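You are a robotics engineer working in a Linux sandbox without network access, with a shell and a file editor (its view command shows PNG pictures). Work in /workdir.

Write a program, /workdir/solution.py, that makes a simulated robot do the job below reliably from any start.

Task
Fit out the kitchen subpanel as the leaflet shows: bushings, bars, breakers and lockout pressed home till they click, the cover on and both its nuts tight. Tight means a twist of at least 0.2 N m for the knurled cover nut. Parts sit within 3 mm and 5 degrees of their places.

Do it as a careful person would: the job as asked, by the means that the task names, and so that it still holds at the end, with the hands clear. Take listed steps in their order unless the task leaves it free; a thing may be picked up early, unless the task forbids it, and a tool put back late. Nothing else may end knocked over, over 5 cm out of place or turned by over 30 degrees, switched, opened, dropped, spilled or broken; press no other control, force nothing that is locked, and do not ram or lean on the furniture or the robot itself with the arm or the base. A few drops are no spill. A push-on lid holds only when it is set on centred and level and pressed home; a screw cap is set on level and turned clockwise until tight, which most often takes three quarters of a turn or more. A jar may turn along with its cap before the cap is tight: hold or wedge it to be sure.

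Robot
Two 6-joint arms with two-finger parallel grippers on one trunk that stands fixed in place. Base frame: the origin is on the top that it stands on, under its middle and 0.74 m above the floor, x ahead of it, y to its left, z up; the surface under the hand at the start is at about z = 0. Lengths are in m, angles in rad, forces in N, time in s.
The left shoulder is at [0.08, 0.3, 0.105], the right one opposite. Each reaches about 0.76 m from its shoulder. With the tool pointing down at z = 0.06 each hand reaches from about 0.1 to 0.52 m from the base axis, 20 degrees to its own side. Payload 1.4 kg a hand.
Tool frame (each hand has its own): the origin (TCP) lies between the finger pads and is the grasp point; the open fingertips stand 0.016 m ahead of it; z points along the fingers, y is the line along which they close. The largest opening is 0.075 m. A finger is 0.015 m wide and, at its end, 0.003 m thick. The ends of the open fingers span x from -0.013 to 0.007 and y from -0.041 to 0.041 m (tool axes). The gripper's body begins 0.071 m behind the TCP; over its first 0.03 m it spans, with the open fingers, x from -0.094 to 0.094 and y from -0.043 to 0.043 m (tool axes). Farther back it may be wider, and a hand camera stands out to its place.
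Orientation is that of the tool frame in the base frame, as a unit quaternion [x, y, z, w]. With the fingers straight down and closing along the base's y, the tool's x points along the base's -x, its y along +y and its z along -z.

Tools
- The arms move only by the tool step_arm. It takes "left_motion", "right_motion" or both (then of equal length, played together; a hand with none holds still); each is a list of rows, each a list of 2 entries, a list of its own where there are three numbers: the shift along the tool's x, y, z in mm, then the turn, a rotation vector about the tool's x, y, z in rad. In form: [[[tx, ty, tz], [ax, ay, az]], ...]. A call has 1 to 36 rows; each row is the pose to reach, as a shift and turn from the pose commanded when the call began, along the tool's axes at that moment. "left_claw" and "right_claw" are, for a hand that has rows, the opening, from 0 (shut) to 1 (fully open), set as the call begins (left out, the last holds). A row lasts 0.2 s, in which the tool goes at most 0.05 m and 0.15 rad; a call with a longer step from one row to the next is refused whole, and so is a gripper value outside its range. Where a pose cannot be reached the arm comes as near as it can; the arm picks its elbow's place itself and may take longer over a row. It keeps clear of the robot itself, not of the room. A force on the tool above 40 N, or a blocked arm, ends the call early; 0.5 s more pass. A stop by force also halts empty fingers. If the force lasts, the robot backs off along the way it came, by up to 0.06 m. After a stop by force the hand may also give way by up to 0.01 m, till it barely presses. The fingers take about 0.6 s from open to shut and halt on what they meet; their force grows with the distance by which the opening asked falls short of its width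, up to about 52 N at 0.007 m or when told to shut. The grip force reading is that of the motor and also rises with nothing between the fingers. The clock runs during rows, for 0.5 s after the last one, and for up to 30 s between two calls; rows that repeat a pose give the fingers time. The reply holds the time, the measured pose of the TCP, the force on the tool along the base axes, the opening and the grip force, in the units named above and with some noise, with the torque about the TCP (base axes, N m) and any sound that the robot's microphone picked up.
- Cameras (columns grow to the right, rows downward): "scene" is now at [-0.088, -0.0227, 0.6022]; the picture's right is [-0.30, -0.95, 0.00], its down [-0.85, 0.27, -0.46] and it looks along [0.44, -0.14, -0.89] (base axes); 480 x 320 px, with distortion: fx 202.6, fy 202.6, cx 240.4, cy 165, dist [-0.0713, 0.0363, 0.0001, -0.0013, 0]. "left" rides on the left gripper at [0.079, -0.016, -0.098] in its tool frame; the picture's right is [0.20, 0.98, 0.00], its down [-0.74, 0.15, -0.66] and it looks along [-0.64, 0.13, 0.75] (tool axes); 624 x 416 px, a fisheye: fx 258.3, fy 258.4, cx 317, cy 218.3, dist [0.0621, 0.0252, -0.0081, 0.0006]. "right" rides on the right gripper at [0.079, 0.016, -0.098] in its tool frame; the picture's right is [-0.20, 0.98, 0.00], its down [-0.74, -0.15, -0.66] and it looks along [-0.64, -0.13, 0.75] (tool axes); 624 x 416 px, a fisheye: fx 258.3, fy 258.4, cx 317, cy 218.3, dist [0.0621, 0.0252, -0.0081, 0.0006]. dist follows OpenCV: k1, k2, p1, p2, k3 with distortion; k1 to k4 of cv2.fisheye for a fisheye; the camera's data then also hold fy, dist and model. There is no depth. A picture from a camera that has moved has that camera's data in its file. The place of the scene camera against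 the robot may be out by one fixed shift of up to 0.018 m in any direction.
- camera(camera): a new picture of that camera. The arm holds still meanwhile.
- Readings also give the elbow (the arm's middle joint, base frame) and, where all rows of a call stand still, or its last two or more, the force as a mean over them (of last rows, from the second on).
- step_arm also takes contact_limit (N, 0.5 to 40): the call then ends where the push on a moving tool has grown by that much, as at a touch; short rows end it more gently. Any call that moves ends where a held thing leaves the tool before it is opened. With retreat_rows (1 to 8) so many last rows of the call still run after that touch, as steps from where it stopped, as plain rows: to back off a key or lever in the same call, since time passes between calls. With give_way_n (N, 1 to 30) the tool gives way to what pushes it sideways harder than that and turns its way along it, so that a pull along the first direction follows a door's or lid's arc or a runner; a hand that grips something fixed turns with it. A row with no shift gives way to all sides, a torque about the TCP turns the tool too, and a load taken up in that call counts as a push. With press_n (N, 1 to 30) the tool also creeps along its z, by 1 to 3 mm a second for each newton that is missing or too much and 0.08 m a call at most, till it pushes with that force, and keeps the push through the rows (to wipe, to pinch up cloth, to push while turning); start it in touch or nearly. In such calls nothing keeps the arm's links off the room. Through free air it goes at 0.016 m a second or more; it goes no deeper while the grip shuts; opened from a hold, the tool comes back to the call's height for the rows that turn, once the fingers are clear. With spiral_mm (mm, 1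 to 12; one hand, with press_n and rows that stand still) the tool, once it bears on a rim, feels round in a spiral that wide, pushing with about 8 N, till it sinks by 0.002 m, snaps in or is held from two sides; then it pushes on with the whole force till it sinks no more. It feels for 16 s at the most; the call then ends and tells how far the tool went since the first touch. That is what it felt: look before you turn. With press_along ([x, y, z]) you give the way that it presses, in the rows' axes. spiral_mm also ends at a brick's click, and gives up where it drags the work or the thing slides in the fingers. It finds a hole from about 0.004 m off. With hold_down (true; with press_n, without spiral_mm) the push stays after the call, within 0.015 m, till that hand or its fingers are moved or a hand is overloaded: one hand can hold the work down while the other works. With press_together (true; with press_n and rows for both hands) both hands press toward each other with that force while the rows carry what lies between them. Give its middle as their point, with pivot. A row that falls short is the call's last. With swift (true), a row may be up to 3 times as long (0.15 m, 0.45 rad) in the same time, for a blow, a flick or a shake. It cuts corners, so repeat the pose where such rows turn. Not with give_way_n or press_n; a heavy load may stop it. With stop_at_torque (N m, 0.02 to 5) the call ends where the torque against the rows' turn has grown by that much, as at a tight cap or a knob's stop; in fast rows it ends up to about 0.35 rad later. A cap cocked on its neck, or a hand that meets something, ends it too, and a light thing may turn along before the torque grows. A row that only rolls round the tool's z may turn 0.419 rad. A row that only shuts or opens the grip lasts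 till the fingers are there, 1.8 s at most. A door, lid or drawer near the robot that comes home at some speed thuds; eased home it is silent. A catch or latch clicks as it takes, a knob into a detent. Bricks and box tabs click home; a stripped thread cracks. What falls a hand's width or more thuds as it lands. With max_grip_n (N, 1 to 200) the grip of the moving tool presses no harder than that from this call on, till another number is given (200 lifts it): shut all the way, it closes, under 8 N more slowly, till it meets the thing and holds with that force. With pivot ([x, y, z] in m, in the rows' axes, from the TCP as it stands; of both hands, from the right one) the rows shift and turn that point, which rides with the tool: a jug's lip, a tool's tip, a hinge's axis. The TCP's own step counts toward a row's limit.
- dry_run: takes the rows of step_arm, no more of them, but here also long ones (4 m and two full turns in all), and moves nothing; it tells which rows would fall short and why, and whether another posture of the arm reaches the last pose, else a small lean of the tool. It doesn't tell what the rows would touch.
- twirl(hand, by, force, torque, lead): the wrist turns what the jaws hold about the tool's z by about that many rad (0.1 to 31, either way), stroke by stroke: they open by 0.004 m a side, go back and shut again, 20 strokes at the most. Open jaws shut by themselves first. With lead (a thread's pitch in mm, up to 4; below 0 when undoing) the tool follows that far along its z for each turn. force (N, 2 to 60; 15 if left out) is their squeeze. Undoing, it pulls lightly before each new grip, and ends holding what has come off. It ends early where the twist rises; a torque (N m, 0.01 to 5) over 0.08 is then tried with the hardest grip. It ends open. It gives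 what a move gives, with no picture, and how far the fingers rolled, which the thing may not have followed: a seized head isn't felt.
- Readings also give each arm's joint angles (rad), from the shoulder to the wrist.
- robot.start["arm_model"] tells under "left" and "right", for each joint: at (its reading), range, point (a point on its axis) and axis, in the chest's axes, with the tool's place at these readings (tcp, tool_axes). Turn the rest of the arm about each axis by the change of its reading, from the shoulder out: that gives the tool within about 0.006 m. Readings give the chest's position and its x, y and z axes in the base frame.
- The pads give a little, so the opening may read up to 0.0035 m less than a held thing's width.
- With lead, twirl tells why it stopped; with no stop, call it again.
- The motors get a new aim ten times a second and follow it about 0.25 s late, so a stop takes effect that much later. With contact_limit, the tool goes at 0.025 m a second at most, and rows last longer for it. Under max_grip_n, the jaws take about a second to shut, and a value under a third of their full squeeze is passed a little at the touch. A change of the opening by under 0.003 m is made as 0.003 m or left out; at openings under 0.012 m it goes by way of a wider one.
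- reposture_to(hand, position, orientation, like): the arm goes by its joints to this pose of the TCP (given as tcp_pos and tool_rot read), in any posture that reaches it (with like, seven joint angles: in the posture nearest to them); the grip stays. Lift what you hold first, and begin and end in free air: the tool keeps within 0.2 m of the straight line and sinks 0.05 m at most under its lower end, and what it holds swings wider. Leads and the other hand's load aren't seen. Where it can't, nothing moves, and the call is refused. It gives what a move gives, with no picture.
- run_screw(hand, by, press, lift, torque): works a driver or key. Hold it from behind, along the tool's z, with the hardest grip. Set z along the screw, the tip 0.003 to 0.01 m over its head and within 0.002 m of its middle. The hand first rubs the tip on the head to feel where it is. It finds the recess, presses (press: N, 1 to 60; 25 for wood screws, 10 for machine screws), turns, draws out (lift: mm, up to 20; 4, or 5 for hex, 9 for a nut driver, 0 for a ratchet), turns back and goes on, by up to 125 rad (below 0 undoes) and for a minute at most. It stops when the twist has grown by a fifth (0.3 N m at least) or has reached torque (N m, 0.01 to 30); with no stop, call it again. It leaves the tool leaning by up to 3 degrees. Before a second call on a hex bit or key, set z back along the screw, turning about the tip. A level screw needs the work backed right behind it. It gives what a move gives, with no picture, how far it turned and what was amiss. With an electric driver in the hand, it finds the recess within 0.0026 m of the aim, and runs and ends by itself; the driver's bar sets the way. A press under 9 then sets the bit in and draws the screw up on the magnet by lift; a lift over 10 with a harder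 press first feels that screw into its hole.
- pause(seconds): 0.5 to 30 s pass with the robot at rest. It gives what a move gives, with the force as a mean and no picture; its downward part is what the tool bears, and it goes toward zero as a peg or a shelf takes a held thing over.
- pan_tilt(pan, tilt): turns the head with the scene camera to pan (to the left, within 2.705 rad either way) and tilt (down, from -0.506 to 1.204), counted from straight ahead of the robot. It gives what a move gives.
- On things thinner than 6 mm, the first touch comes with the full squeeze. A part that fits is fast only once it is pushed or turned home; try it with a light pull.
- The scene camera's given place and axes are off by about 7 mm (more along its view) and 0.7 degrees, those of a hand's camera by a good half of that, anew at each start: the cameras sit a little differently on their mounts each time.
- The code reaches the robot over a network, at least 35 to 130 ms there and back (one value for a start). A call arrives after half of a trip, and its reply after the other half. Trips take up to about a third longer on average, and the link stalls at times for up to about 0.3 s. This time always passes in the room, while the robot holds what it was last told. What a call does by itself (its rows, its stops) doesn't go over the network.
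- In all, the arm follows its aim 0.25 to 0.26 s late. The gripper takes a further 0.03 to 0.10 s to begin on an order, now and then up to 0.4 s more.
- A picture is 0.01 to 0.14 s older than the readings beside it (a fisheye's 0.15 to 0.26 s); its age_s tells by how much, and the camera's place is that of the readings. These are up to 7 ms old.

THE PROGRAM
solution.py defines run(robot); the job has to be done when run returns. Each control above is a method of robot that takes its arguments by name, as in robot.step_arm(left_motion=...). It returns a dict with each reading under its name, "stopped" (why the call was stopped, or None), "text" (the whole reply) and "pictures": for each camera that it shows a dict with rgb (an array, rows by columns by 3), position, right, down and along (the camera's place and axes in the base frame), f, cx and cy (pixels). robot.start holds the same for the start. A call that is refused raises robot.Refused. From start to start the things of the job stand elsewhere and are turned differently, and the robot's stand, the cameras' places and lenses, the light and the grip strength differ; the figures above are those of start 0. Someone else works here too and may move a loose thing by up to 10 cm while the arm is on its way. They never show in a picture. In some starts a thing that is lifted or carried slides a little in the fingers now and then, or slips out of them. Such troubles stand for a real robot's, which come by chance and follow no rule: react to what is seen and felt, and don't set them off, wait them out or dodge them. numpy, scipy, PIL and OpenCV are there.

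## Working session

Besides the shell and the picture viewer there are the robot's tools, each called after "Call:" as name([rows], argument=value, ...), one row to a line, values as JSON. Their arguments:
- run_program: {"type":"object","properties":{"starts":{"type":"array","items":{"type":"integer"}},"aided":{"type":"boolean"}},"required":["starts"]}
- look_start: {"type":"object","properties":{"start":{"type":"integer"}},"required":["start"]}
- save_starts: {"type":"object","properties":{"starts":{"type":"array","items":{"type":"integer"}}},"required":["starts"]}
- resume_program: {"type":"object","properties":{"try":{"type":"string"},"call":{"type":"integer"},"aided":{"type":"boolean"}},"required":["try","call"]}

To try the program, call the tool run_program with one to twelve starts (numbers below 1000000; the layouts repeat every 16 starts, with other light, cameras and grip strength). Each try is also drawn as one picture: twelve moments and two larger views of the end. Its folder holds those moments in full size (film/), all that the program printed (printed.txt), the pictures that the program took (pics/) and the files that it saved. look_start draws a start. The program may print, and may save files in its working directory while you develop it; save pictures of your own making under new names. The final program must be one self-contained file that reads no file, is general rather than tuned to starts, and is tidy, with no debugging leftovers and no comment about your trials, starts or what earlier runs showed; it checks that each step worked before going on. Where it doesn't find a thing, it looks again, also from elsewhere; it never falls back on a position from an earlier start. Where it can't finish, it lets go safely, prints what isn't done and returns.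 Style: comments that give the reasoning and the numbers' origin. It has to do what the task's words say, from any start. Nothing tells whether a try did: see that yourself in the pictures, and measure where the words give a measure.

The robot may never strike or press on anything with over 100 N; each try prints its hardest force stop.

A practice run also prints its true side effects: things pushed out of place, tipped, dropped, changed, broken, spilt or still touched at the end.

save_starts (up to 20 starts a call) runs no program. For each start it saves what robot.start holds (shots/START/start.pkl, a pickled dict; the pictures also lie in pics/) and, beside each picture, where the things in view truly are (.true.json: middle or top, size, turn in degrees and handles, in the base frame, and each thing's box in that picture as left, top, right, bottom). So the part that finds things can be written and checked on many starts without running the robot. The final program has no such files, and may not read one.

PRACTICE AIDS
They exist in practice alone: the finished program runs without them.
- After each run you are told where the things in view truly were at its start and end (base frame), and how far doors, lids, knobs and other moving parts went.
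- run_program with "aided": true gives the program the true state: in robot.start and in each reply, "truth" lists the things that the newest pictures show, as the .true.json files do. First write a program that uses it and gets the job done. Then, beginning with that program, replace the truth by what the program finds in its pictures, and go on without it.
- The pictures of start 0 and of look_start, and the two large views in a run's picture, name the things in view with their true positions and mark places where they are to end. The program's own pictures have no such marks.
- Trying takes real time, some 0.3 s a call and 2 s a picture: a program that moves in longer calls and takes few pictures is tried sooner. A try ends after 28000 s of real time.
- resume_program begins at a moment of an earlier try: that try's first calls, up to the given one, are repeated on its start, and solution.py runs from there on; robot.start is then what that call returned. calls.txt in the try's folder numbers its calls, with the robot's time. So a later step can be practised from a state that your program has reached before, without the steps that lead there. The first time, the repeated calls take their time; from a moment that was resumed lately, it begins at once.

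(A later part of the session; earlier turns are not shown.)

View /workdir/tmp/sc1.png

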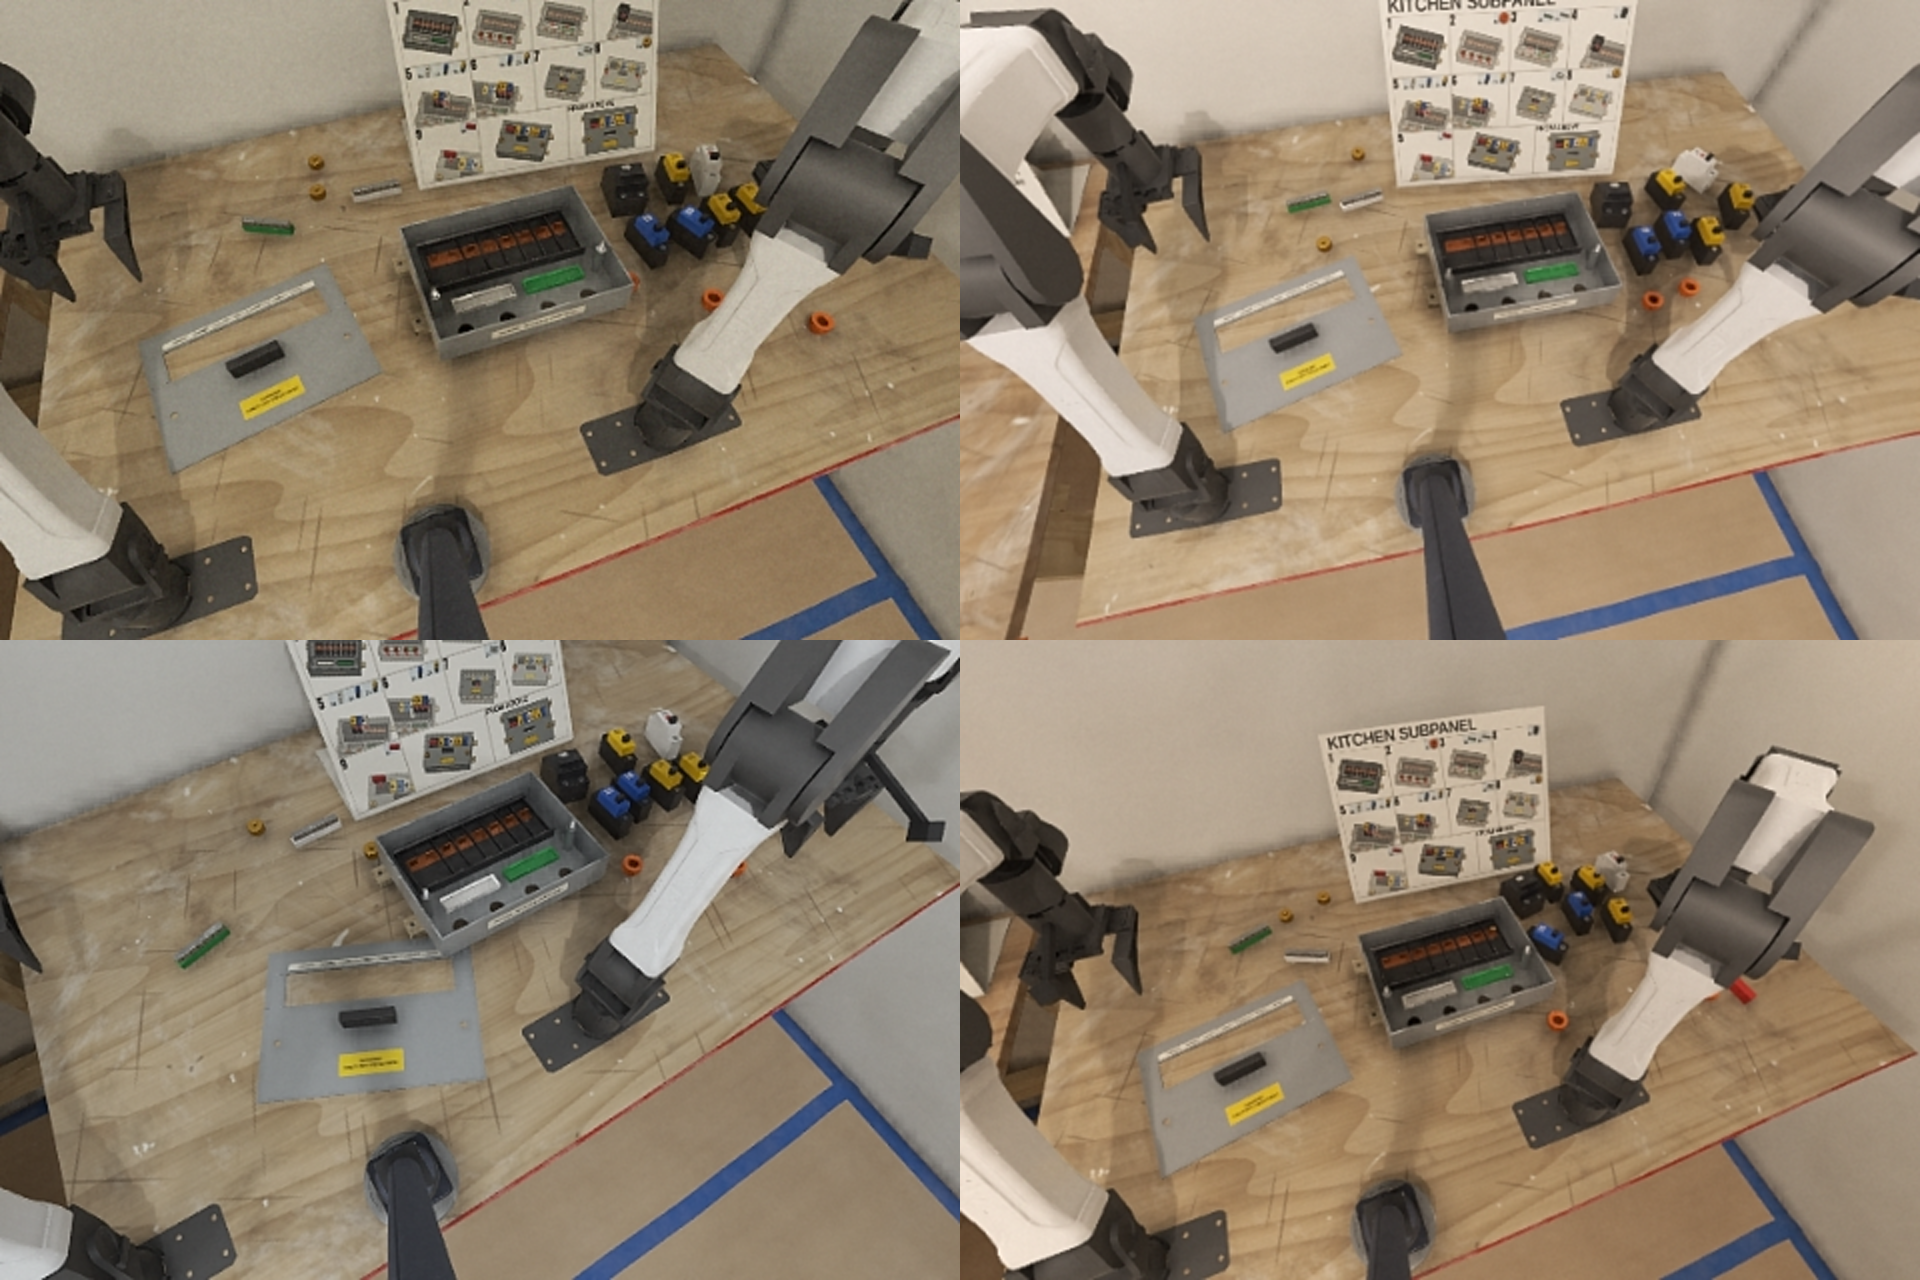

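View /workdir/tmp/sc2.png

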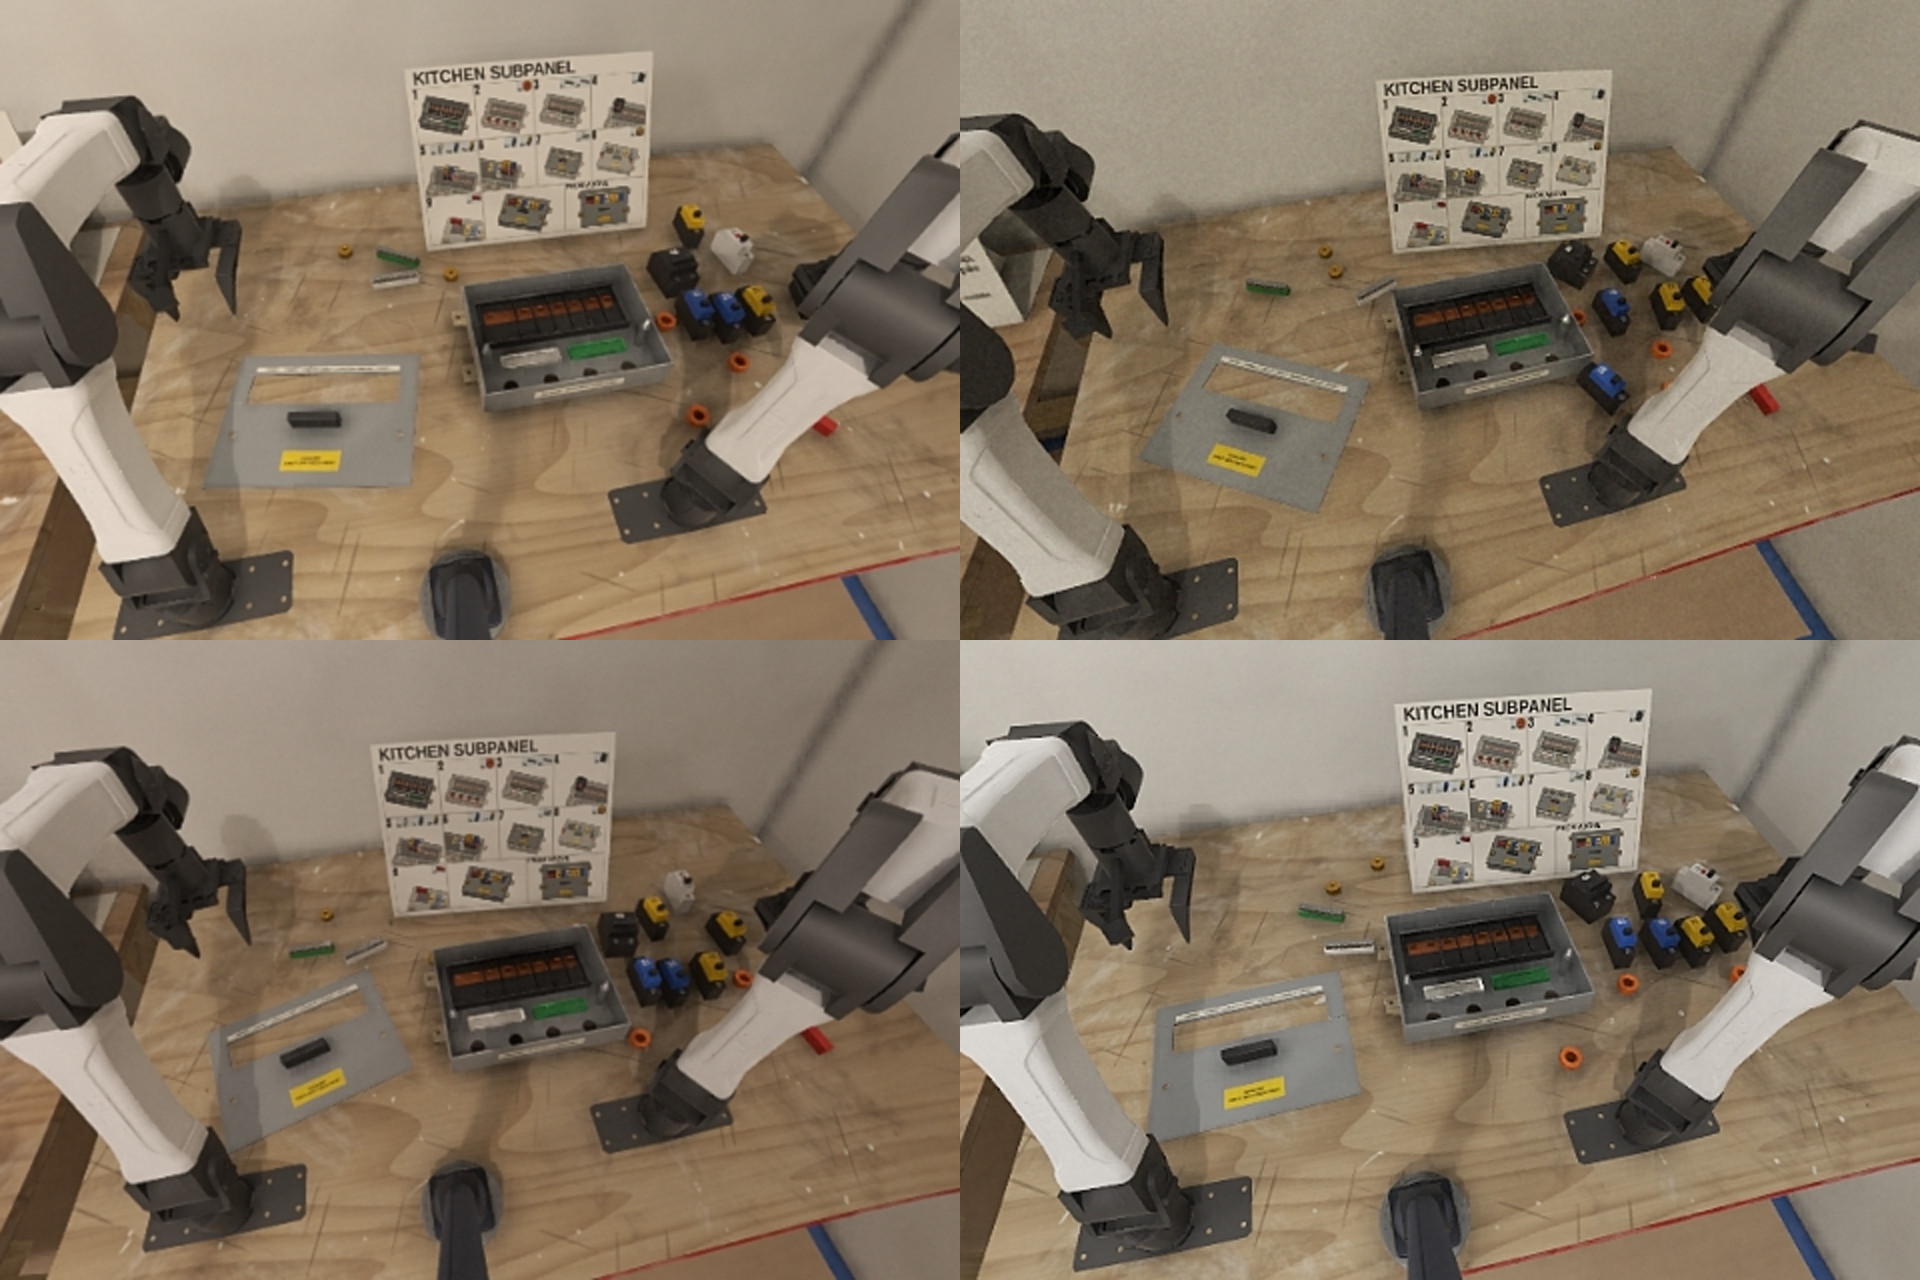

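```bash
cd /workdir; mkdir -p dev; cat > dev/base0.py <<'EOF'
import numpy as np, cv2, pickle, os, time
from scipy.spatial.transform import Rotation as Rot
DOWN = np.diag([-1.0, 1.0, -1.0])
def rz(a): return Rot.from_rotvec([0,0,a]).as_matrix()
def ry(a): return Rot.from_rotvec([0,a,0]).as_matrix()
def rx(a): return Rot.from_rotvec([a,0,0]).as_matrix()
LOG=[]
class Arm:
    def __init__(s, robot, side):
        s.r=robot; s.side=side; s.read(robot.start); s.cp=s.p.copy(); s.cR=s.R.copy()
    def read(s, rep):
        s.rep=rep
        s.p=np.array(rep[s.side+'_tcp_pos'],float); s.R=Rot.from_quat(rep[s.side+'_tool_rot']).as_matrix()
        s.F=np.array(rep[s.side+'_force']); s.w=rep[s.side+'_width']
    def go(s, p, R, claw=None, step=0.03, astep=0.12, hold=1, **kw):
        p=np.array(p,float)
        while True:
            d=s.cR.T@(p-s.cp); rv=Rot.from_matrix(s.cR.T@R).as_rotvec()
            n=max(1,int(np.ceil(max(np.linalg.norm(d)/step,np.linalg.norm(rv)/astep))))
            m=min(n,30)
            rows=[[list(d*1000*(i+1)/n),list(rv*(i+1)/n)] for i in range(m)]
            rows+= [rows[-1]]*hold
            a={s.side+'_motion':rows}
            if claw is not None: a[s.side+'_claw']=claw
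            t0=time.time()
            rep=s.r.step_arm(**a,**kw); s.read(rep)
            s.cp=s.cp+s.cR@d*m/n; s.cR=s.cR@Rot.from_rotvec(rv*m/n).as_matrix()
            print(s.side,'cmd',s.cp.round(4),'err mm',((s.p-s.cp)*1000).round(1),'rot',np.degrees(Rot.from_matrix(s.R@s.cR.T).as_rotvec()).round(2),'F',s.F,'stop',rep['stopped'],'t',rep['time'],'real',round(time.time()-t0,1), list(rep['pictures']))
            if m==n or rep['stopped']: return rep
    def pic(s, name, cam=None):
        cam=cam or s.side
        rep=s.r.camera(camera=cam)
        LOG.append((name,rep))
        return rep
def save():
    pickle.dump(LOG,open('log.pkl','wb'))
EOF
cat > dev/e1.py <<'EOF'
def run(robot):
    print(os.getcwd(), os.listdir('.'), [x for x in dir(robot) if not x.startswith('_')])
    A=Arm(robot,'right'); L=Arm(robot,'left')
    rep=A.go([0.19,-0.53,0.2],DOWN); print(rep['text']); print(rep.keys())
    A.go([0.33,-0.45,0.2],DOWN); r=A.pic('brk'); print(r['text']); print(r.keys())
    A.go([0.38,-0.45,0.17],DOWN@ry(0.0)); A.pic('brk2')
    A.go([0.36,-0.2,0.2],DOWN); A.pic('box')
    A.go([0.36,-0.2,0.13],DOWN); A.pic('box2')
    A.go([0.30,-0.2,0.2],DOWN)
    T=ry(-1.0)@DOWN
    for z in (0.30,0.21,0.15):
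        for y in (-0.31,-0.22,-0.13):
            A.go([0.46 if z>0.2 else 0.44,y,z],T); A.pic(f'leaf{y}_{z}')
    A.go([0.30,-0.2,0.2],DOWN)
    save()
EOF
cat dev/base0.py dev/e1.py > solution.py
```

```text
(no output)
```

Call:
run_program(starts=[0], aided=true)

```text
start 0: the program ran to its end; ended at 31 s after 29 calls; force stops 0; side effects: none; picture: runs/003_start0/film.png
truly, at the start (base frame, m): subpanel cover middle [0.284, 0.178, 0.015], turned -111.0 degrees; cable bushing middle [0.182, -0.287, 0.011], turned -65.0 degrees; cable bushing middle [0.152, -0.374, 0.011], turned -94.0 degrees; cable bushing middle [0.175, -0.453, 0.011], turned -76.0 degrees; cable bushing middle [0.244, -0.588, 0.011], turned -120.0 degrees; white neutral bar middle [0.464, 0.069, 0.011], turned -77.0 degrees; green ground bar middle [0.568, 0.144, 0.011], turned -119.0 degrees; wide main breaker middle [0.425, -0.367, 0.034], turned -106.0 degrees; yellow topped breaker middle [0.326, -0.487, 0.034], turned -91.0 degrees; blue topped breaker middle [0.315, -0.335, 0.034], turned -105.0 degrees; white topped breaker middle [0.501, -0.511, 0.034], turned -99.0 degrees; yellow topped breaker middle [0.453, -0.45, 0.034], turned -99.0 degrees; yellow topped breaker middle [0.432, -0.569, 0.034], turned -78.0 degrees; blue topped breaker middle [0.314, -0.416, 0.034], turned -86.0 degrees; knurled cover nut middle [0.58, 0.051, 0.007], turned -98.0 degrees; knurled cover nut middle [0.652, 0.069, 0.007], turned -125.0 degrees
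truly, at the end (base frame, m): subpanel cover middle [0.284, 0.178, 0.015], turned -111.0 degrees; cable bushing middle [0.182, -0.287, 0.011], turned -65.0 degrees; cable bushing middle [0.152, -0.374, 0.011], turned -94.0 degrees; cable bushing middle [0.175, -0.453, 0.011], turned -76.0 degrees; cable bushing middle [0.244, -0.588, 0.011], turned -120.0 degrees; white neutral bar middle [0.464, 0.069, 0.011], turned -77.0 degrees; green ground bar middle [0.568, 0.144, 0.011], turned -119.0 degrees; wide main breaker middle [0.425, -0.367, 0.034], turned -106.0 degrees; yellow topped breaker middle [0.326, -0.487, 0.034], turned -91.0 degrees; blue topped breaker middle [0.315, -0.335, 0.034], turned -105.0 degrees; white topped breaker middle [0.501, -0.511, 0.034], turned -99.0 degrees; yellow topped breaker middle [0.453, -0.45, 0.034], turned -99.0 degrees; yellow topped breaker middle [0.432, -0.569, 0.034], turned -78.0 degrees; blue topped breaker middle [0.314, -0.416, 0.034], turned -86.0 degrees; knurled cover nut middle [0.58, 0.051, 0.007], turned -98.0 degrees; knurled cover nut middle [0.652, 0.069, 0.007], turned -125.0 degrees
tilt: [-0.305, 1.094]
dict_keys(['stopped', 'text', 'time', 'left_tcp_pos', 'left_tool_rot', 'left_force', 'left_torque', 'left_width', 'left_grasp_force', 'left_joint angles', 'left_elbow', 'right_tcp_pos', 'right_tool_rot', 'right_force', 'right_torque', 'right_width', 'right_grasp_force', 'right_joint angles', 'right_elbow', 'right hand out of reach, approached as far as the arm can', "right joints allow a turn about the tool's z of", 'chest position', 'chest axes', 'head pan, tilt', 'truth', 'pictures'])
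right cmd [ 0.33 -0.45  0.2 ] err mm [-70.6 -41.  -21.5] rot [-0.57 -0.34  0.34] F [-3.1  2.3 -2.3] stop None t 2.7 real 1.0 []
taken
dict_keys(['stopped', 'text', 'taken', 'truth', 'pictures'])
right cmd [ 0.38 -0.45  0.17] err mm [-71.9 -38.1 -22. ] rot [-0.34 -0.    0.34] F [-4.4  1.8 -2.4] stop None t 4.1 real 1.0 []
right cmd [ 0.36 -0.2   0.2 ] err mm [-70.5 -38.  -23.5] rot [-0.11 -0.11  0.34] F [-3.  -0.6 -1.7] stop None t 6.9 real 2.3 []
right cmd [ 0.36 -0.2   0.13] err mm [-72.  -40.3 -23.9] rot [-0.23  0.23 -0.11] F [1.1 0.4 1.9] stop None t 8.5 real 1.2 []
right cmd [ 0.3 -0.2  0.2] err mm [-70.7 -38.4 -26.4] rot [-0.23  0.11  0.34] F [-0.1 -0.5 -2. ] stop None t 10.4 real 1.5 []
right cmd [ 0.46 -0.31  0.3 ] err mm [-70.4 -38.8 -24. ] rot [-0.25  0.07 -0.27] F [2.5 0.7 2.1] stop None t 13.0 real 2.5 []
right cmd [ 0.46 -0.22  0.3 ] err mm [-71.5 -37.3 -23.4] rot [-0.53 -0.35  0.49] F [-1.6 -0.7 -2.7] stop None t 14.9 real 1.5 []
right cmd [ 0.46 -0.13  0.3 ] err mm [-70.3 -36.2 -24.5] rot [-0.42 -0.5   0.29] F [-1.8 -2.3 -3.4] stop None t 16.5 real 1.4 []
right cmd [ 0.46 -0.31  0.21] err mm [-72.5 -40.2 -24.5] rot [-0.35 -0.09 -0.32] F [-1.3  1.   2.4] stop None t 19.0 real 1.9 []
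right cmd [ 0.46 -0.22  0.21] err mm [-71.2 -39.2 -24. ] rot [-0.58 -0.35  0.34] F [-2.7 -1.3 -2.1] stop None t 20.9 real 1.6 []
right cmd [ 0.46 -0.13  0.21] err mm [-69.4 -37.8 -25.6] rot [-0.48 -0.5   0.39] F [-0.9 -1.6 -1.9] stop None t 22.5 real 1.3 []
right cmd [ 0.44 -0.31  0.15] err mm [-71.1 -39.5 -23.2] rot [-0.35 -0.09 -0.32] F [-0.6  0.   1. ] stop None t 24.9 real 2.2 []
right cmd [ 0.44 -0.22  0.15] err mm [-70.7 -41.  -26.4] rot [-0.68 -0.09  0.28] F [-1.5 -1.4 -2.2] stop None t 26.7 real 1.5 []
right cmd [ 0.44 -0.13  0.15] err mm [-70.2 -40.  -25.1] rot [-0.48 -0.45  0.39] F [-2.  -1.6 -2.5] stop None t 28.4 real 1.5 []
right cmd [ 0.3 -0.2  0.2] err mm [-70.2 -40.8 -24.6] rot [-0.69 -0.46 -0.11] F [-2.6  0.2 -3.1] stop None t 31.2 real 2.3 []
```

```bash
cd /workdir; ls -R runs/003_start0 | head -60; head -c 2500 runs/003_start0/printed.txt; head -5 runs/003_start0/calls.txt | cut -c1-300
```

```text
runs/003_start0:
calls.txt
film
film.png
log.pkl
pics
printed.txt
solution.py

runs/003_start0/film:
00_0s.png
01_7s.png
02_7s.png
03_13s.png
04_13s.png
05_19s.png
06_19s.png
07_25s.png
08_25s.png
09_31s.png
10_31s.png
11_31s.png

runs/003_start0/pics:
000_left.json
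000_left.png
000_right.json
000_right.png
000_scene.json
000_scene.png
003_right.json
003_right.png
005_right.json
005_right.png
008_right.json
008_right.png
010_right.json
010_right.png
014_right.json
014_right.png
016_right.json
016_right.png
018_right.json
018_right.png
021_right.json
021_right.png
023_right.json
023_right.png
025_right.json
025_right.png
028_right.json
028_right.png
030_right.json
030_right.png
032_right.json
032_right.png
/workdir/runs/003_start0 ['.link', 'solution.py', 'printed.txt', 'pics'] ['Refused', 'start']
right cmd [ 0.19 -0.53  0.2 ] err mm [ -1.    0.3 -21.1] rot [-0.46  0.   -0.  ] F [-2.6  1.9 -2.2] stop None t 1.2 real 1.0 []
time: 1.2
left_tcp_pos: [0.398, 0.2969, 0.1318]
left_tool_rot: [-0.002, 1.0, -0.003, 0.001]
left_force: [1.0, 0.0, -0.3]
left_torque: [0.01, -0.02, 0.0]
left_width: 0.0751
left_grasp_force: 0.1
left_joint angles: [0.005, 0.433, 0.0, 1.267, 1.438, 1.566, 0.009]
left_elbow: [0.1911, 0.2991, 0.3449]
right_tcp_pos: [0.189, -0.5297, 0.1789]
right_tool_rot: [0.0, 1.0, -0.004, 0.0]
right_force: [-2.6, 1.9, -2.2]
right_torque: [-0.04, 0.01, 0.06]
right_width: 0.0751
right_grasp_force: 0.0
right_joint angles: [-0.922, 0.072, 0.0, 1.538, 1.525, 1.576, -0.922]
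right_elbow: [0.0831, -0.3309, 0.368]
right hand out of reach, approached as far as the arm can: row 3 (row 3: joint 4 at its end (1 is at the shoulder); short by 0.02 m and 0.0 rad)
right joints allow a turn about the tool's z of: [3.142, -1.047]
chest position: [0.0001, 0.0001, 0.105]
chest axes: [[1.0, 0.0, 0.0], [0.0, 1.0, 0.0], [0.0, 0.0, 1.0]]
head pan, tilt: [-0.305, 1.094]
dict_keys(['stopped', 'text', 'time', 'left_tcp_pos', 'left_tool_rot', 'left_force', 'left_torque', 'left_width', 'left_grasp_force', 'left_joint angles', 'left_elbow', 'right_tcp_pos', 'right_tool_rot', 'right_force', 'right_torque', 'right_width', 'right_grasp_force', 'right_joint angles', 'right_elbow', 'right hand out of reach, approached as far as the arm can', "right joints allow a turn about the tool's z of", 'chest position', 'chest axes', 'head pan, tilt', 'truth', 'pictures'])
right cmd [ 0.33 -0.45  0.2 ] err mm [-70.6 -41.  -21.5] rot [-0.57 -0.34  0.34] F [-3.1  2.3 -2.3] stop None t 2.7 real 1.0 []
taken
dict_keys(['stopped', 'text', 'taken', 'truth', 'pictures'])
right cmd [ 0.38 -0.45  0.17] err mm [-71.9 -38.1 -22. ] rot [-0.34 -0.    0.34] F [-4.4  1.8 -2.4] stop None t 4.1 real 1.0 []
right cmd [ 0.36 -0.2   0.2 ] err mm [-70.5 -38.  -23.5] rot [-0.11 -0.11  0.34] F [-3.  -0.6 -1.7] stop None t 6.9 real 2.3 []
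right cmd [ 0.36 -0.2   0.13] err mm [-72.  -40.3 -23.9] rot [-0.23  0.23 -0.11] F [1.1 0.4 1.9] stop None t 8.5 real 1.2 []
right cmd [ 0.3 -0.2  0.2] err mm [-70.7 -38.4 -26.4] rot [-0.23  0.11  0.34] F [-0.1 -0.5 -2. ] stop None t 10.4 real 1.5 []
right cmd [ 0.46 -0.31  0.3 ] err mm [-70.4 -38.8 -24. ] rot [-0.25  0.07 -0.27] F [2.5 0.7 2.1] stop None t 13.0 real 2.5 []
right cmd [ 0.46 -1 1.2 s step_arm
2 2.7 s step_arm
3 2.8 s camera
4 4.1 s step_arm
5 4.2 s camera
```

```bash
cd /workdir; cat > dev/tile.py <<'EOF'
import sys,cv2,numpy as np
# usage: tile.py out cols scale rot files...
out,cols,sc,rot=sys.argv[1],int(sys.argv[2]),float(sys.argv[3]),int(sys.argv[4])
ims=[]
for f in sys.argv[5:]:
    im=cv2.imread(f)
    if rot: im=im[::-1,::-1]
    im=cv2.resize(im,None,fx=sc,fy=sc,interpolation=cv2.INTER_CUBIC if sc>1 else cv2.INTER_AREA)
    cv2.putText(im,f.split('/')[-1][:-4],(4,14),0,0.5,(0,255,255),1)
    ims.append(im)
h=max(i.shape[0] for i in ims); w=max(i.shape[1] for i in ims)
ims=[cv2.copyMakeBorder(i,0,h-i.shape[0],0,w-i.shape[1],0) for i in ims]
while len(ims)%cols: ims.append(np.zeros_like(ims[0]))
cv2.imwrite(out,np.vstack([np.hstack(ims[i:i+cols]) for i in range(0,len(ims),cols)]))
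EOF
python3 dev/tile.py tmp/a.png 3 1 1 runs/003_start0/pics/0{03,05,08,10,14,16,21,23,30}_right.png
```

```text
(no output)
```

View /workdir/tmp/a.png

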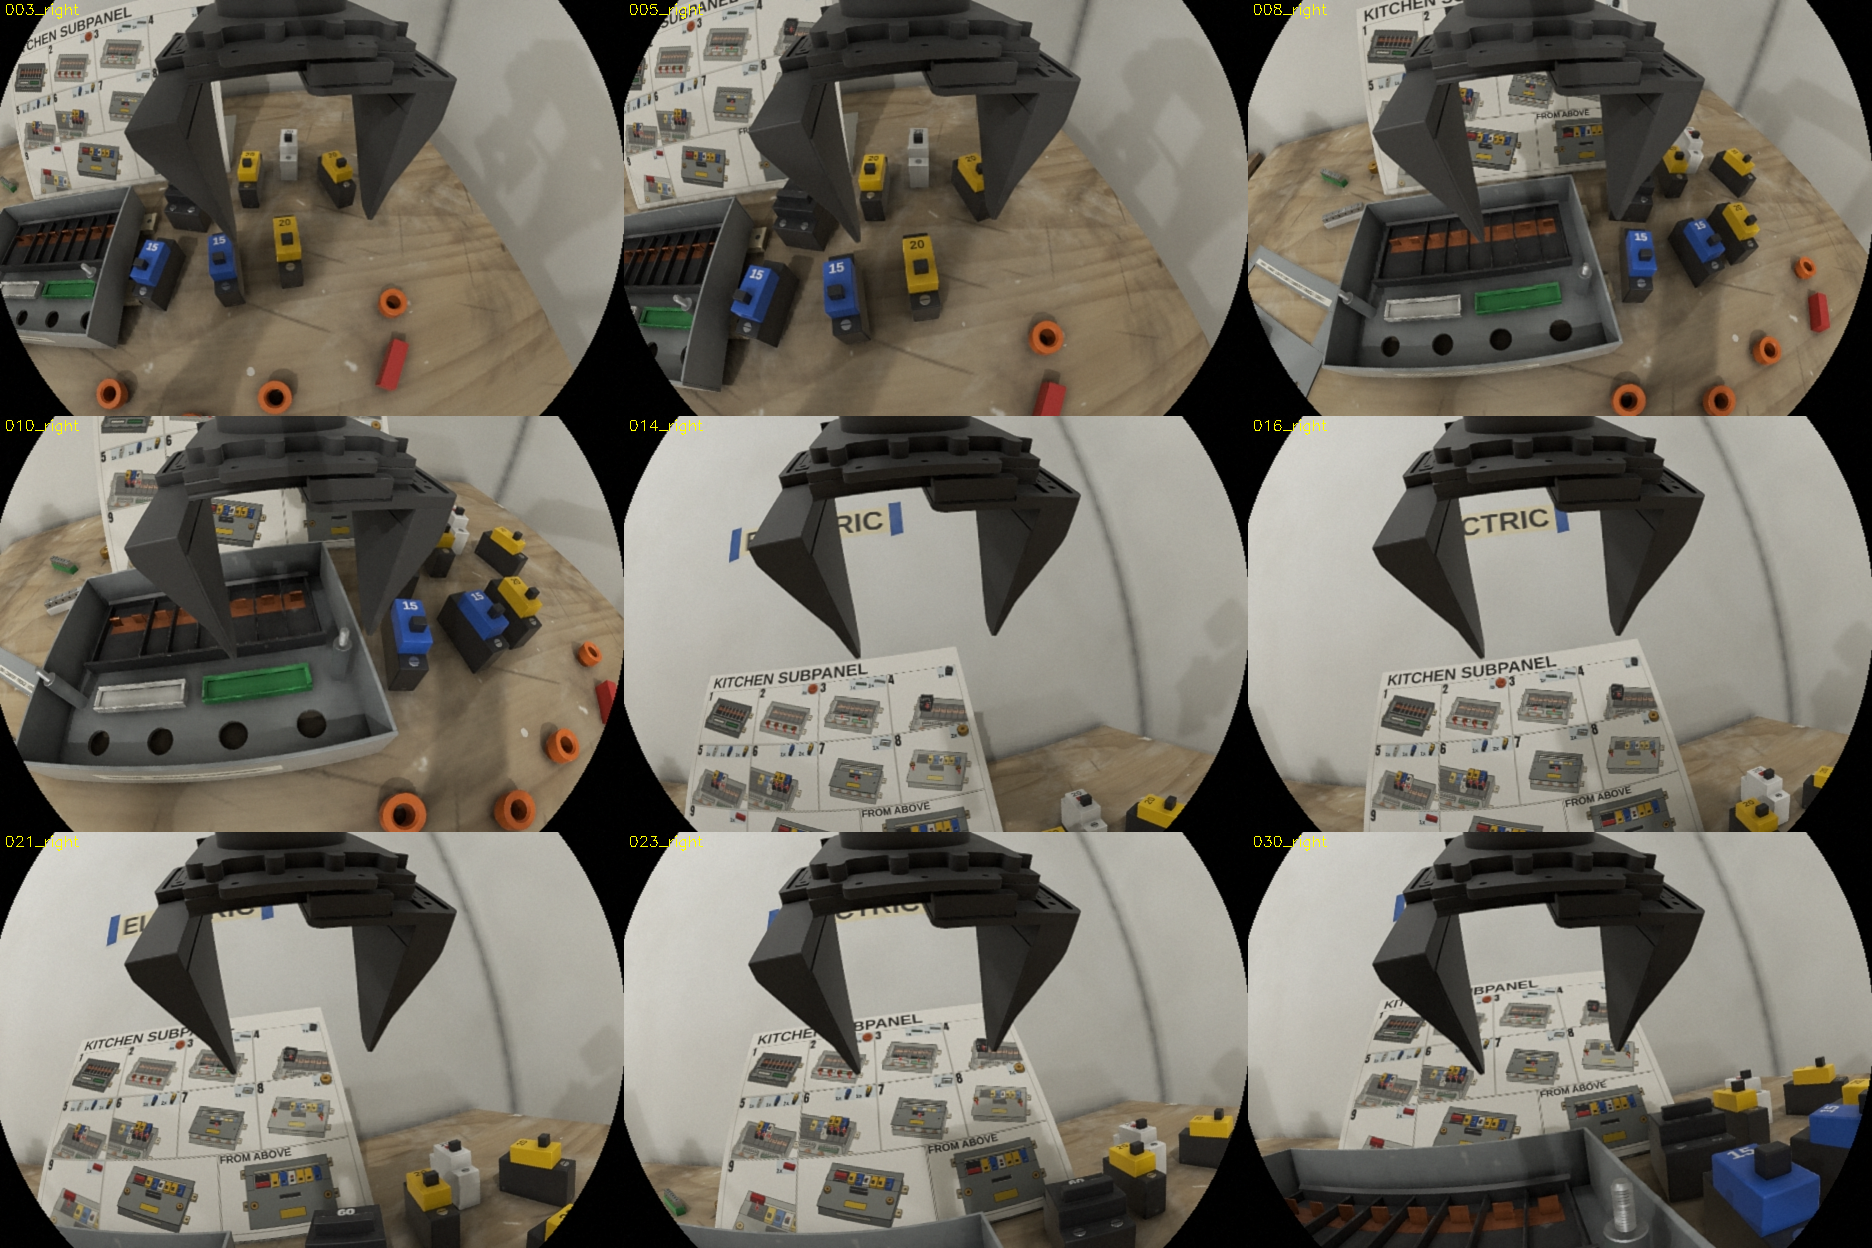

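```bash
cd /workdir; cat > dev/kin.py <<'EOF'
import numpy as np, cv2
from scipy.spatial.transform import Rotation as Rot
DOWN = np.diag([-1.0, 1.0, -1.0])
def rot(v): return cv2.Rodrigues(np.asarray(v,float).reshape(3,1))[0]
def rotvec(R): return Rot.from_matrix(R).as_rotvec()
def rz(a): return rot([0,0,a])
def ry(a): return rot([0,a,0])
def rx(a): return rot([a,0,0])
class Kin:
    J=[0,1,3,4,5,6]
    def __init__(s, start, side):
        m=start['arm_model'][side]; c=np.array(start['chest position'])
        s.at=np.array(m['at'])[s.J]; s.lim=np.array(m['range'])[s.J]
        s.pt=np.array(m['point'])[s.J]+c; s.ax=np.array(m['axis'])[s.J]; s.ax/=np.linalg.norm(s.ax,axis=1)[:,None]
        s.tcp=np.array(m['tcp'])+c; s.R0=Rot.from_matrix(np.array(m['tool_axes']).T).as_matrix()
    def fk(s,q,jac=False):
        R=np.eye(3); t=np.zeros(3); A=[];P=[]
        for i in range(6):
            A.append(R@s.ax[i]); P.append(R@s.pt[i]+t)
            Ri=rot(s.ax[i]*(q[i]-s.at[i])); t=t+R@(s.pt[i]-Ri@s.pt[i]); R=R@Ri
        p=R@s.tcp+t; Rt=R@s.R0
        if not jac: return p,Rt
        A=np.array(A);P=np.array(P)
        return p,Rt,np.vstack([np.cross(A,p-P).T,A.T])
    def ik(s,p,R,q0=None):
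        q=(s.at if q0 is None else np.array(q0)).copy()
        for it in range(60):
            pp,RR,J=s.fk(q,True)
            e=np.r_[p-pp,0.3*rotvec(R@RR.T)]; J[3:]*=0.3
            if np.linalg.norm(e)<1e-5: break
            d=np.linalg.solve(J.T@J+1e-5*np.eye(6),J.T@e); d*=min(1,0.4/np.abs(d).max()); q+=d
        margin=np.minimum(q-s.lim[:,0],s.lim[:,1]-q).min()
        return q,(margin if np.linalg.norm(e)<1e-4 else -9)
EOF
cat > tmp/t.py <<'EOF'
import sys; sys.path.insert(0,'dev')
from kin import *
import pickle
d=pickle.load(open('shots/0/start.pkl','rb'))
K=Kin(d,'right')
log=pickle.load(open('runs/003_start0/log.pkl','rb'))
print(log[0][1].keys(), {k:v for k,v in log[0][1]['pictures']['right'].items() if k!='rgb'}, log[0][1]['taken'],log[0][1]['text'])
print(K.fk(np.array([-0.922, 0.072, 1.538, 1.525, 1.576, -0.922])))
for tilt in (0,0.1,0.2,0.35):
  print('tilt',tilt)
  for r in np.arange(0.05,0.66,0.05):
    ok=[z for z in np.arange(0,0.4,0.005) if K.ik(np.array([0.06+r,-0.3,z]),ry(-tilt)@DOWN)[1]>0.01]
    print(round(r,2),(round(min(ok),3),round(max(ok),3)) if ok else None,end='; ')
  print()
EOF
python3 tmp/t.py
```

```text
dict_keys(['stopped', 'text', 'taken', 'truth', 'pictures']) {'position': array([ 0.181 , -0.4748,  0.2754]), 'right': array([ 0.1991,  0.9799, -0.0086]), 'down': array([ 0.7356, -0.1437,  0.662 ]), 'along': array([ 0.6475, -0.1381, -0.7494]), 'f': 258.3, 'cx': 317.0, 'cy': 218.3, 'fy': 258.4, 'dist': array([ 0.0621,  0.0252, -0.0081,  0.0006]), 'model': 'fisheye', 'age_s': 0.233}  taken
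(array([ 0.18929077, -0.52970537,  0.17840099]), array([[-9.99999976e-01,  4.48426100e-05, -2.16684980e-04],
       [ 4.66562609e-05,  9.99964909e-01, -8.37724556e-03],
       [ 2.16301719e-04, -8.37725547e-03, -9.99964887e-01]]))
tilt 0
0.05 (np.float64(0.0), np.float64(0.11)); 0.1 (np.float64(0.0), np.float64(0.145)); 0.15 (np.float64(0.0), np.float64(0.165)); 0.2 (np.float64(0.0), np.float64(0.175)); 0.25 (np.float64(0.0), np.float64(0.175)); 0.3 (np.float64(0.0), np.float64(0.165)); 0.35 (np.float64(0.0), np.float64(0.145)); 0.4 (np.float64(0.0), np.float64(0.11)); 0.45 (np.float64(0.0), np.float64(0.045)); 0.5 None; 0.55 None; 0.6 None; 0.65 None; 
tilt 0.1
0.05 (np.float64(0.0), np.float64(0.115)); 0.1 (np.float64(0.0), np.float64(0.155)); 0.15 (np.float64(0.0), np.float64(0.18)); 0.2 (np.float64(0.0), np.float64(0.195)); 0.25 (np.float64(0.0), np.float64(0.195)); 0.3 (np.float64(0.0), np.float64(0.19)); 0.35 (np.float64(0.0), np.float64(0.175)); 0.4 (np.float64(0.0), np.float64(0.145)); 0.45 (np.float64(0.0), np.float64(0.095)); 0.5 None; 0.55 None; 0.6 None; 0.65 None; 
tilt 0.2
0.05 (np.float64(0.0), np.float64(0.12)); 0.1 (np.float64(0.0), np.float64(0.165)); 0.15 (np.float64(0.0), np.float64(0.195)); 0.2 (np.float64(0.0), np.float64(0.215)); 0.25 (np.float64(0.0), np.float64(0.22)); 0.3 (np.float64(0.0), np.float64(0.215)); 0.35 (np.float64(0.0), np.float64(0.205)); 0.4 (np.float64(0.0), np.float64(0.18)); 0.45 (np.float64(0.0), np.float64(0.135)); 0.5 (np.float64(0.0), np.float64(0.06)); 0.55 None; 0.6 None; 0.65 None; 
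tilt 0.35
0.05 (np.float64(0.0), np.float64(0.13)); 0.1 (np.float64(0.0), np.float64(0.19)); 0.15 (np.float64(0.0), np.float64(0.225)); 0.2 (np.float64(0.0), np.float64(0.245)); 0.25 (np.float64(0.0), np.float64(0.255)); 0.3 (np.float64(0.0), np.float64(0.255)); 0.35 (np.float64(0.0), np.float64(0.245)); 0.4 (np.float64(0.0), np.float64(0.225)); 0.45 (np.float64(0.0), np.float64(0.19)); 0.5 (np.float64(0.0), np.float64(0.135)); 0.55 (np.float64(0.0), np.float64(0.03)); 0.6 None; 0.65 None; 
```

```bash
cd /workdir; cat > dev/cam.py <<'EOF'
import numpy as np, cv2
class Cam:
    def __init__(s,pic):
        s.f=np.array([pic['f'],pic.get('fy',pic['f'])]); s.c=np.array([pic['cx'],pic['cy']]); s.k=np.array(pic['dist'],float); s.fish=pic['model']=='fisheye'
        R=np.array([pic['right'],pic['down'],pic['along']],float).T; u,_,vt=np.linalg.svd(R); s.R=u@vt; s.p=np.array(pic['position'],float)
        s.rgb=pic.get('rgb')
    def proj_c(s,X):
        X=np.asarray(X,float); k=s.k
        if s.fish:
            r=np.hypot(X[...,0],X[...,1])+1e-12; t=np.arctan2(r,X[...,2]); t2=t*t
            g=t*(1+t2*(k[0]+t2*(k[1]+t2*(k[2]+t2*k[3]))))/r
            return X[...,:2]*g[...,None]*s.f+s.c
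        x=X[...,0]/X[...,2];y=X[...,1]/X[...,2];r2=x*x+y*y;g=1+r2*(k[0]+r2*(k[1]+r2*k[4]))
        return np.stack([x*g+2*k[2]*x*y+k[3]*(r2+2*x*x),y*g+k[2]*(r2+2*y*y)+2*k[3]*x*y],-1)*s.f+s.c
    def proj(s,X): return s.proj_c((np.asarray(X,float)-s.p)@s.R)
    def ray_c(s,uv):
        d=(np.asarray(uv,float)-s.c)/s.f;k=s.k
        if s.fish:
            r=np.hypot(d[...,0],d[...,1])+1e-12;t=r.copy()
            for _ in range(12):
                t2=t*t;t=r/(1+t2*(k[0]+t2*(k[1]+t2*(k[2]+t2*k[3]))))
            return np.concatenate([d*(np.sin(t)/r)[...,None],np.cos(t)[...,None]],-1)
        x=d.copy()
        for _ in range(15):
            X=np.concatenate([x,np.ones(x.shape[:-1]+(1,))],-1); x=x+d-(s.proj_c(X)-s.c)/s.f
        X=np.concatenate([x,np.ones(x.shape[:-1]+(1,))],-1); return X/np.linalg.norm(X,axis=-1,keepdims=True)
    def ray(s,uv): return s.ray_c(uv)@s.R.T
    def onz(s,uv,z):
        d=s.ray(uv); return s.p+d*((z-s.p[2])/d[...,2])[...,None]
def tri(cams,uvs):
    A=np.zeros((3,3));b=np.zeros(3)
    for c,u in zip(cams,uvs):
        d=c.ray(u);M=np.eye(3)-np.outer(d,d);A+=M;b+=M@c.p
    return np.linalg.solve(A,b)
EOF
cat > tmp/t.py <<'EOF'
import sys; sys.path.insert(0,'dev')
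from cam import *
import pickle,json
def C(n): return Cam(json.load(open(f'runs/003_start0/pics/{n:03d}_right.json')))
def un(u,v): return np.array([623-u%624,415-v%416])
S=Cam(json.load(open('start0/pics/000_scene.json')))
def sc(u,v): return np.array([90+u/5-0.4,v/5-0.4])
print('TR',tri([C(14),C(21),C(23),S],[un(956,648),un(321,1008),un(1001,1001),sc(958,20)]))
print('TL',tri([C(14),C(21),S],[un(710,677),un(80,1040),sc(365,112)]))
print('BL',S.onz(sc(490,548),0.0), C(8).onz(un(1385,195),0))
EOF
python3 tmp/t.py
```

```text
TR [ 0.64902312 -0.41448708  0.253381  ]
TL [ 6.56398148e-01 -5.64727065e-04  2.60221210e-01]
BL [0.506416  0.0078217 0.       ] [ 0.50281686 -0.00681464  0.        ]
```

```bash
cd /workdir; cat > dev/base1.py <<'EOF'
import pickle, os, time
LOG=[]
def save(): pickle.dump(LOG,open('log.pkl','wb'))
class Arm:
    def __init__(s, robot, side):
        s.r=robot; s.side=side; s.K=Kin(robot.start if 'arm_model' in robot.start else pickle.load(open('/workdir/shots/0/start.pkl','rb')),side); s.read(robot.start); s.cp=s.p.copy(); s.cR=s.R.copy(); s.verbose=True
    def read(s, rep):
        s.rep=rep
        s.p=np.array(rep[s.side+'_tcp_pos'],float); s.R=Rot.from_quat(rep[s.side+'_tool_rot']).as_matrix()
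        s.F=np.array(rep[s.side+'_force']); s.w=rep[s.side+'_width']; s.q=np.array(rep[s.side+'_joint angles'])[Kin.J]
    def go(s, p, R, claw=None, step=0.03, astep=0.12, hold=1, **kw):
        p=np.array(p,float)
        q,mg=s.K.ik(p,R,s.q)
        if mg<0.005: print('UNREACHABLE',p,mg); return None
        while True:
            d=s.cR.T@(p-s.cp); rv=Rot.from_matrix(s.cR.T@R).as_rotvec()
            n=max(1,int(np.ceil(max(np.linalg.norm(d)/step,np.linalg.norm(rv)/astep))))
            m=min(n,30)
            rows=[[list(d*1000*(i+1)/n),list(rv*(i+1)/n)] for i in range(m)]
            rows+= [rows[-1]]*hold
            a={s.side+'_motion':rows}
            if claw is not None: a[s.side+'_claw']=claw
            t0=time.time()
            rep=s.r.step_arm(**a,**kw); s.read(rep)
            s.cp=s.cp+s.cR@d*m/n; s.cR=s.cR@Rot.from_rotvec(rv*m/n).as_matrix()
            extra=[l for l in rep['text'].split('\n') if not any(l.startswith(x) for x in ('left_','right_','time','chest','head'))]
            if s.verbose: print(s.side,'cmd',s.cp.round(4),'err',((s.p-s.cp)*1000).round(1),'rot',np.degrees(Rot.from_matrix(s.R@s.cR.T).as_rotvec()).round(2),'F',s.F,'w',s.w,'stop',rep['stopped'],'t',rep['time'],extra)
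            if rep['stopped'] or 'out of reach' in rep['text']: s.cp=s.p.copy(); s.cR=s.R.copy(); return rep
            if m==n: return rep
    def pic(s, name, cam=None):
        cam=cam or s.side
        rep=s.r.camera(camera=cam)
        LOG.append(dict(name=name,pic=rep['pictures'][cam],p=s.p.copy(),R=s.R.copy(),q=s.q.copy(),w=s.w,side=s.side,truth=rep.get('truth')))
        return rep['pictures'][cam]
EOF
cat > dev/e2.py <<'EOF'
def run(robot):
    A=Arm(robot,'right'); L=Arm(robot,'left')
    A.go([0.22,-0.5,0.165],DOWN)
    A.go([0.30,-0.3,0.165],DOWN)
    T=ry(-1.0)@DOWN
    A.go([0.46,-0.3,0.25],T)
    for z,ys in ((0.265,(-0.36,-0.26,-0.17,-0.07)),(0.195,(-0.07,-0.17,-0.26,-0.36)),(0.13,(-0.34,-0.2,-0.07))):
        for y in ys:
            A.go([0.51+z*0.56-0.045,y,z],T); A.pic(f'leaf{y}_{z}')
    A.go([0.46,-0.2,0.25],T)
    A.go([0.30,-0.2,0.165],DOWN)
    save()
EOF
cat dev/kin.py dev/base1.py dev/e2.py > solution.py
```

```text
(no output)
```

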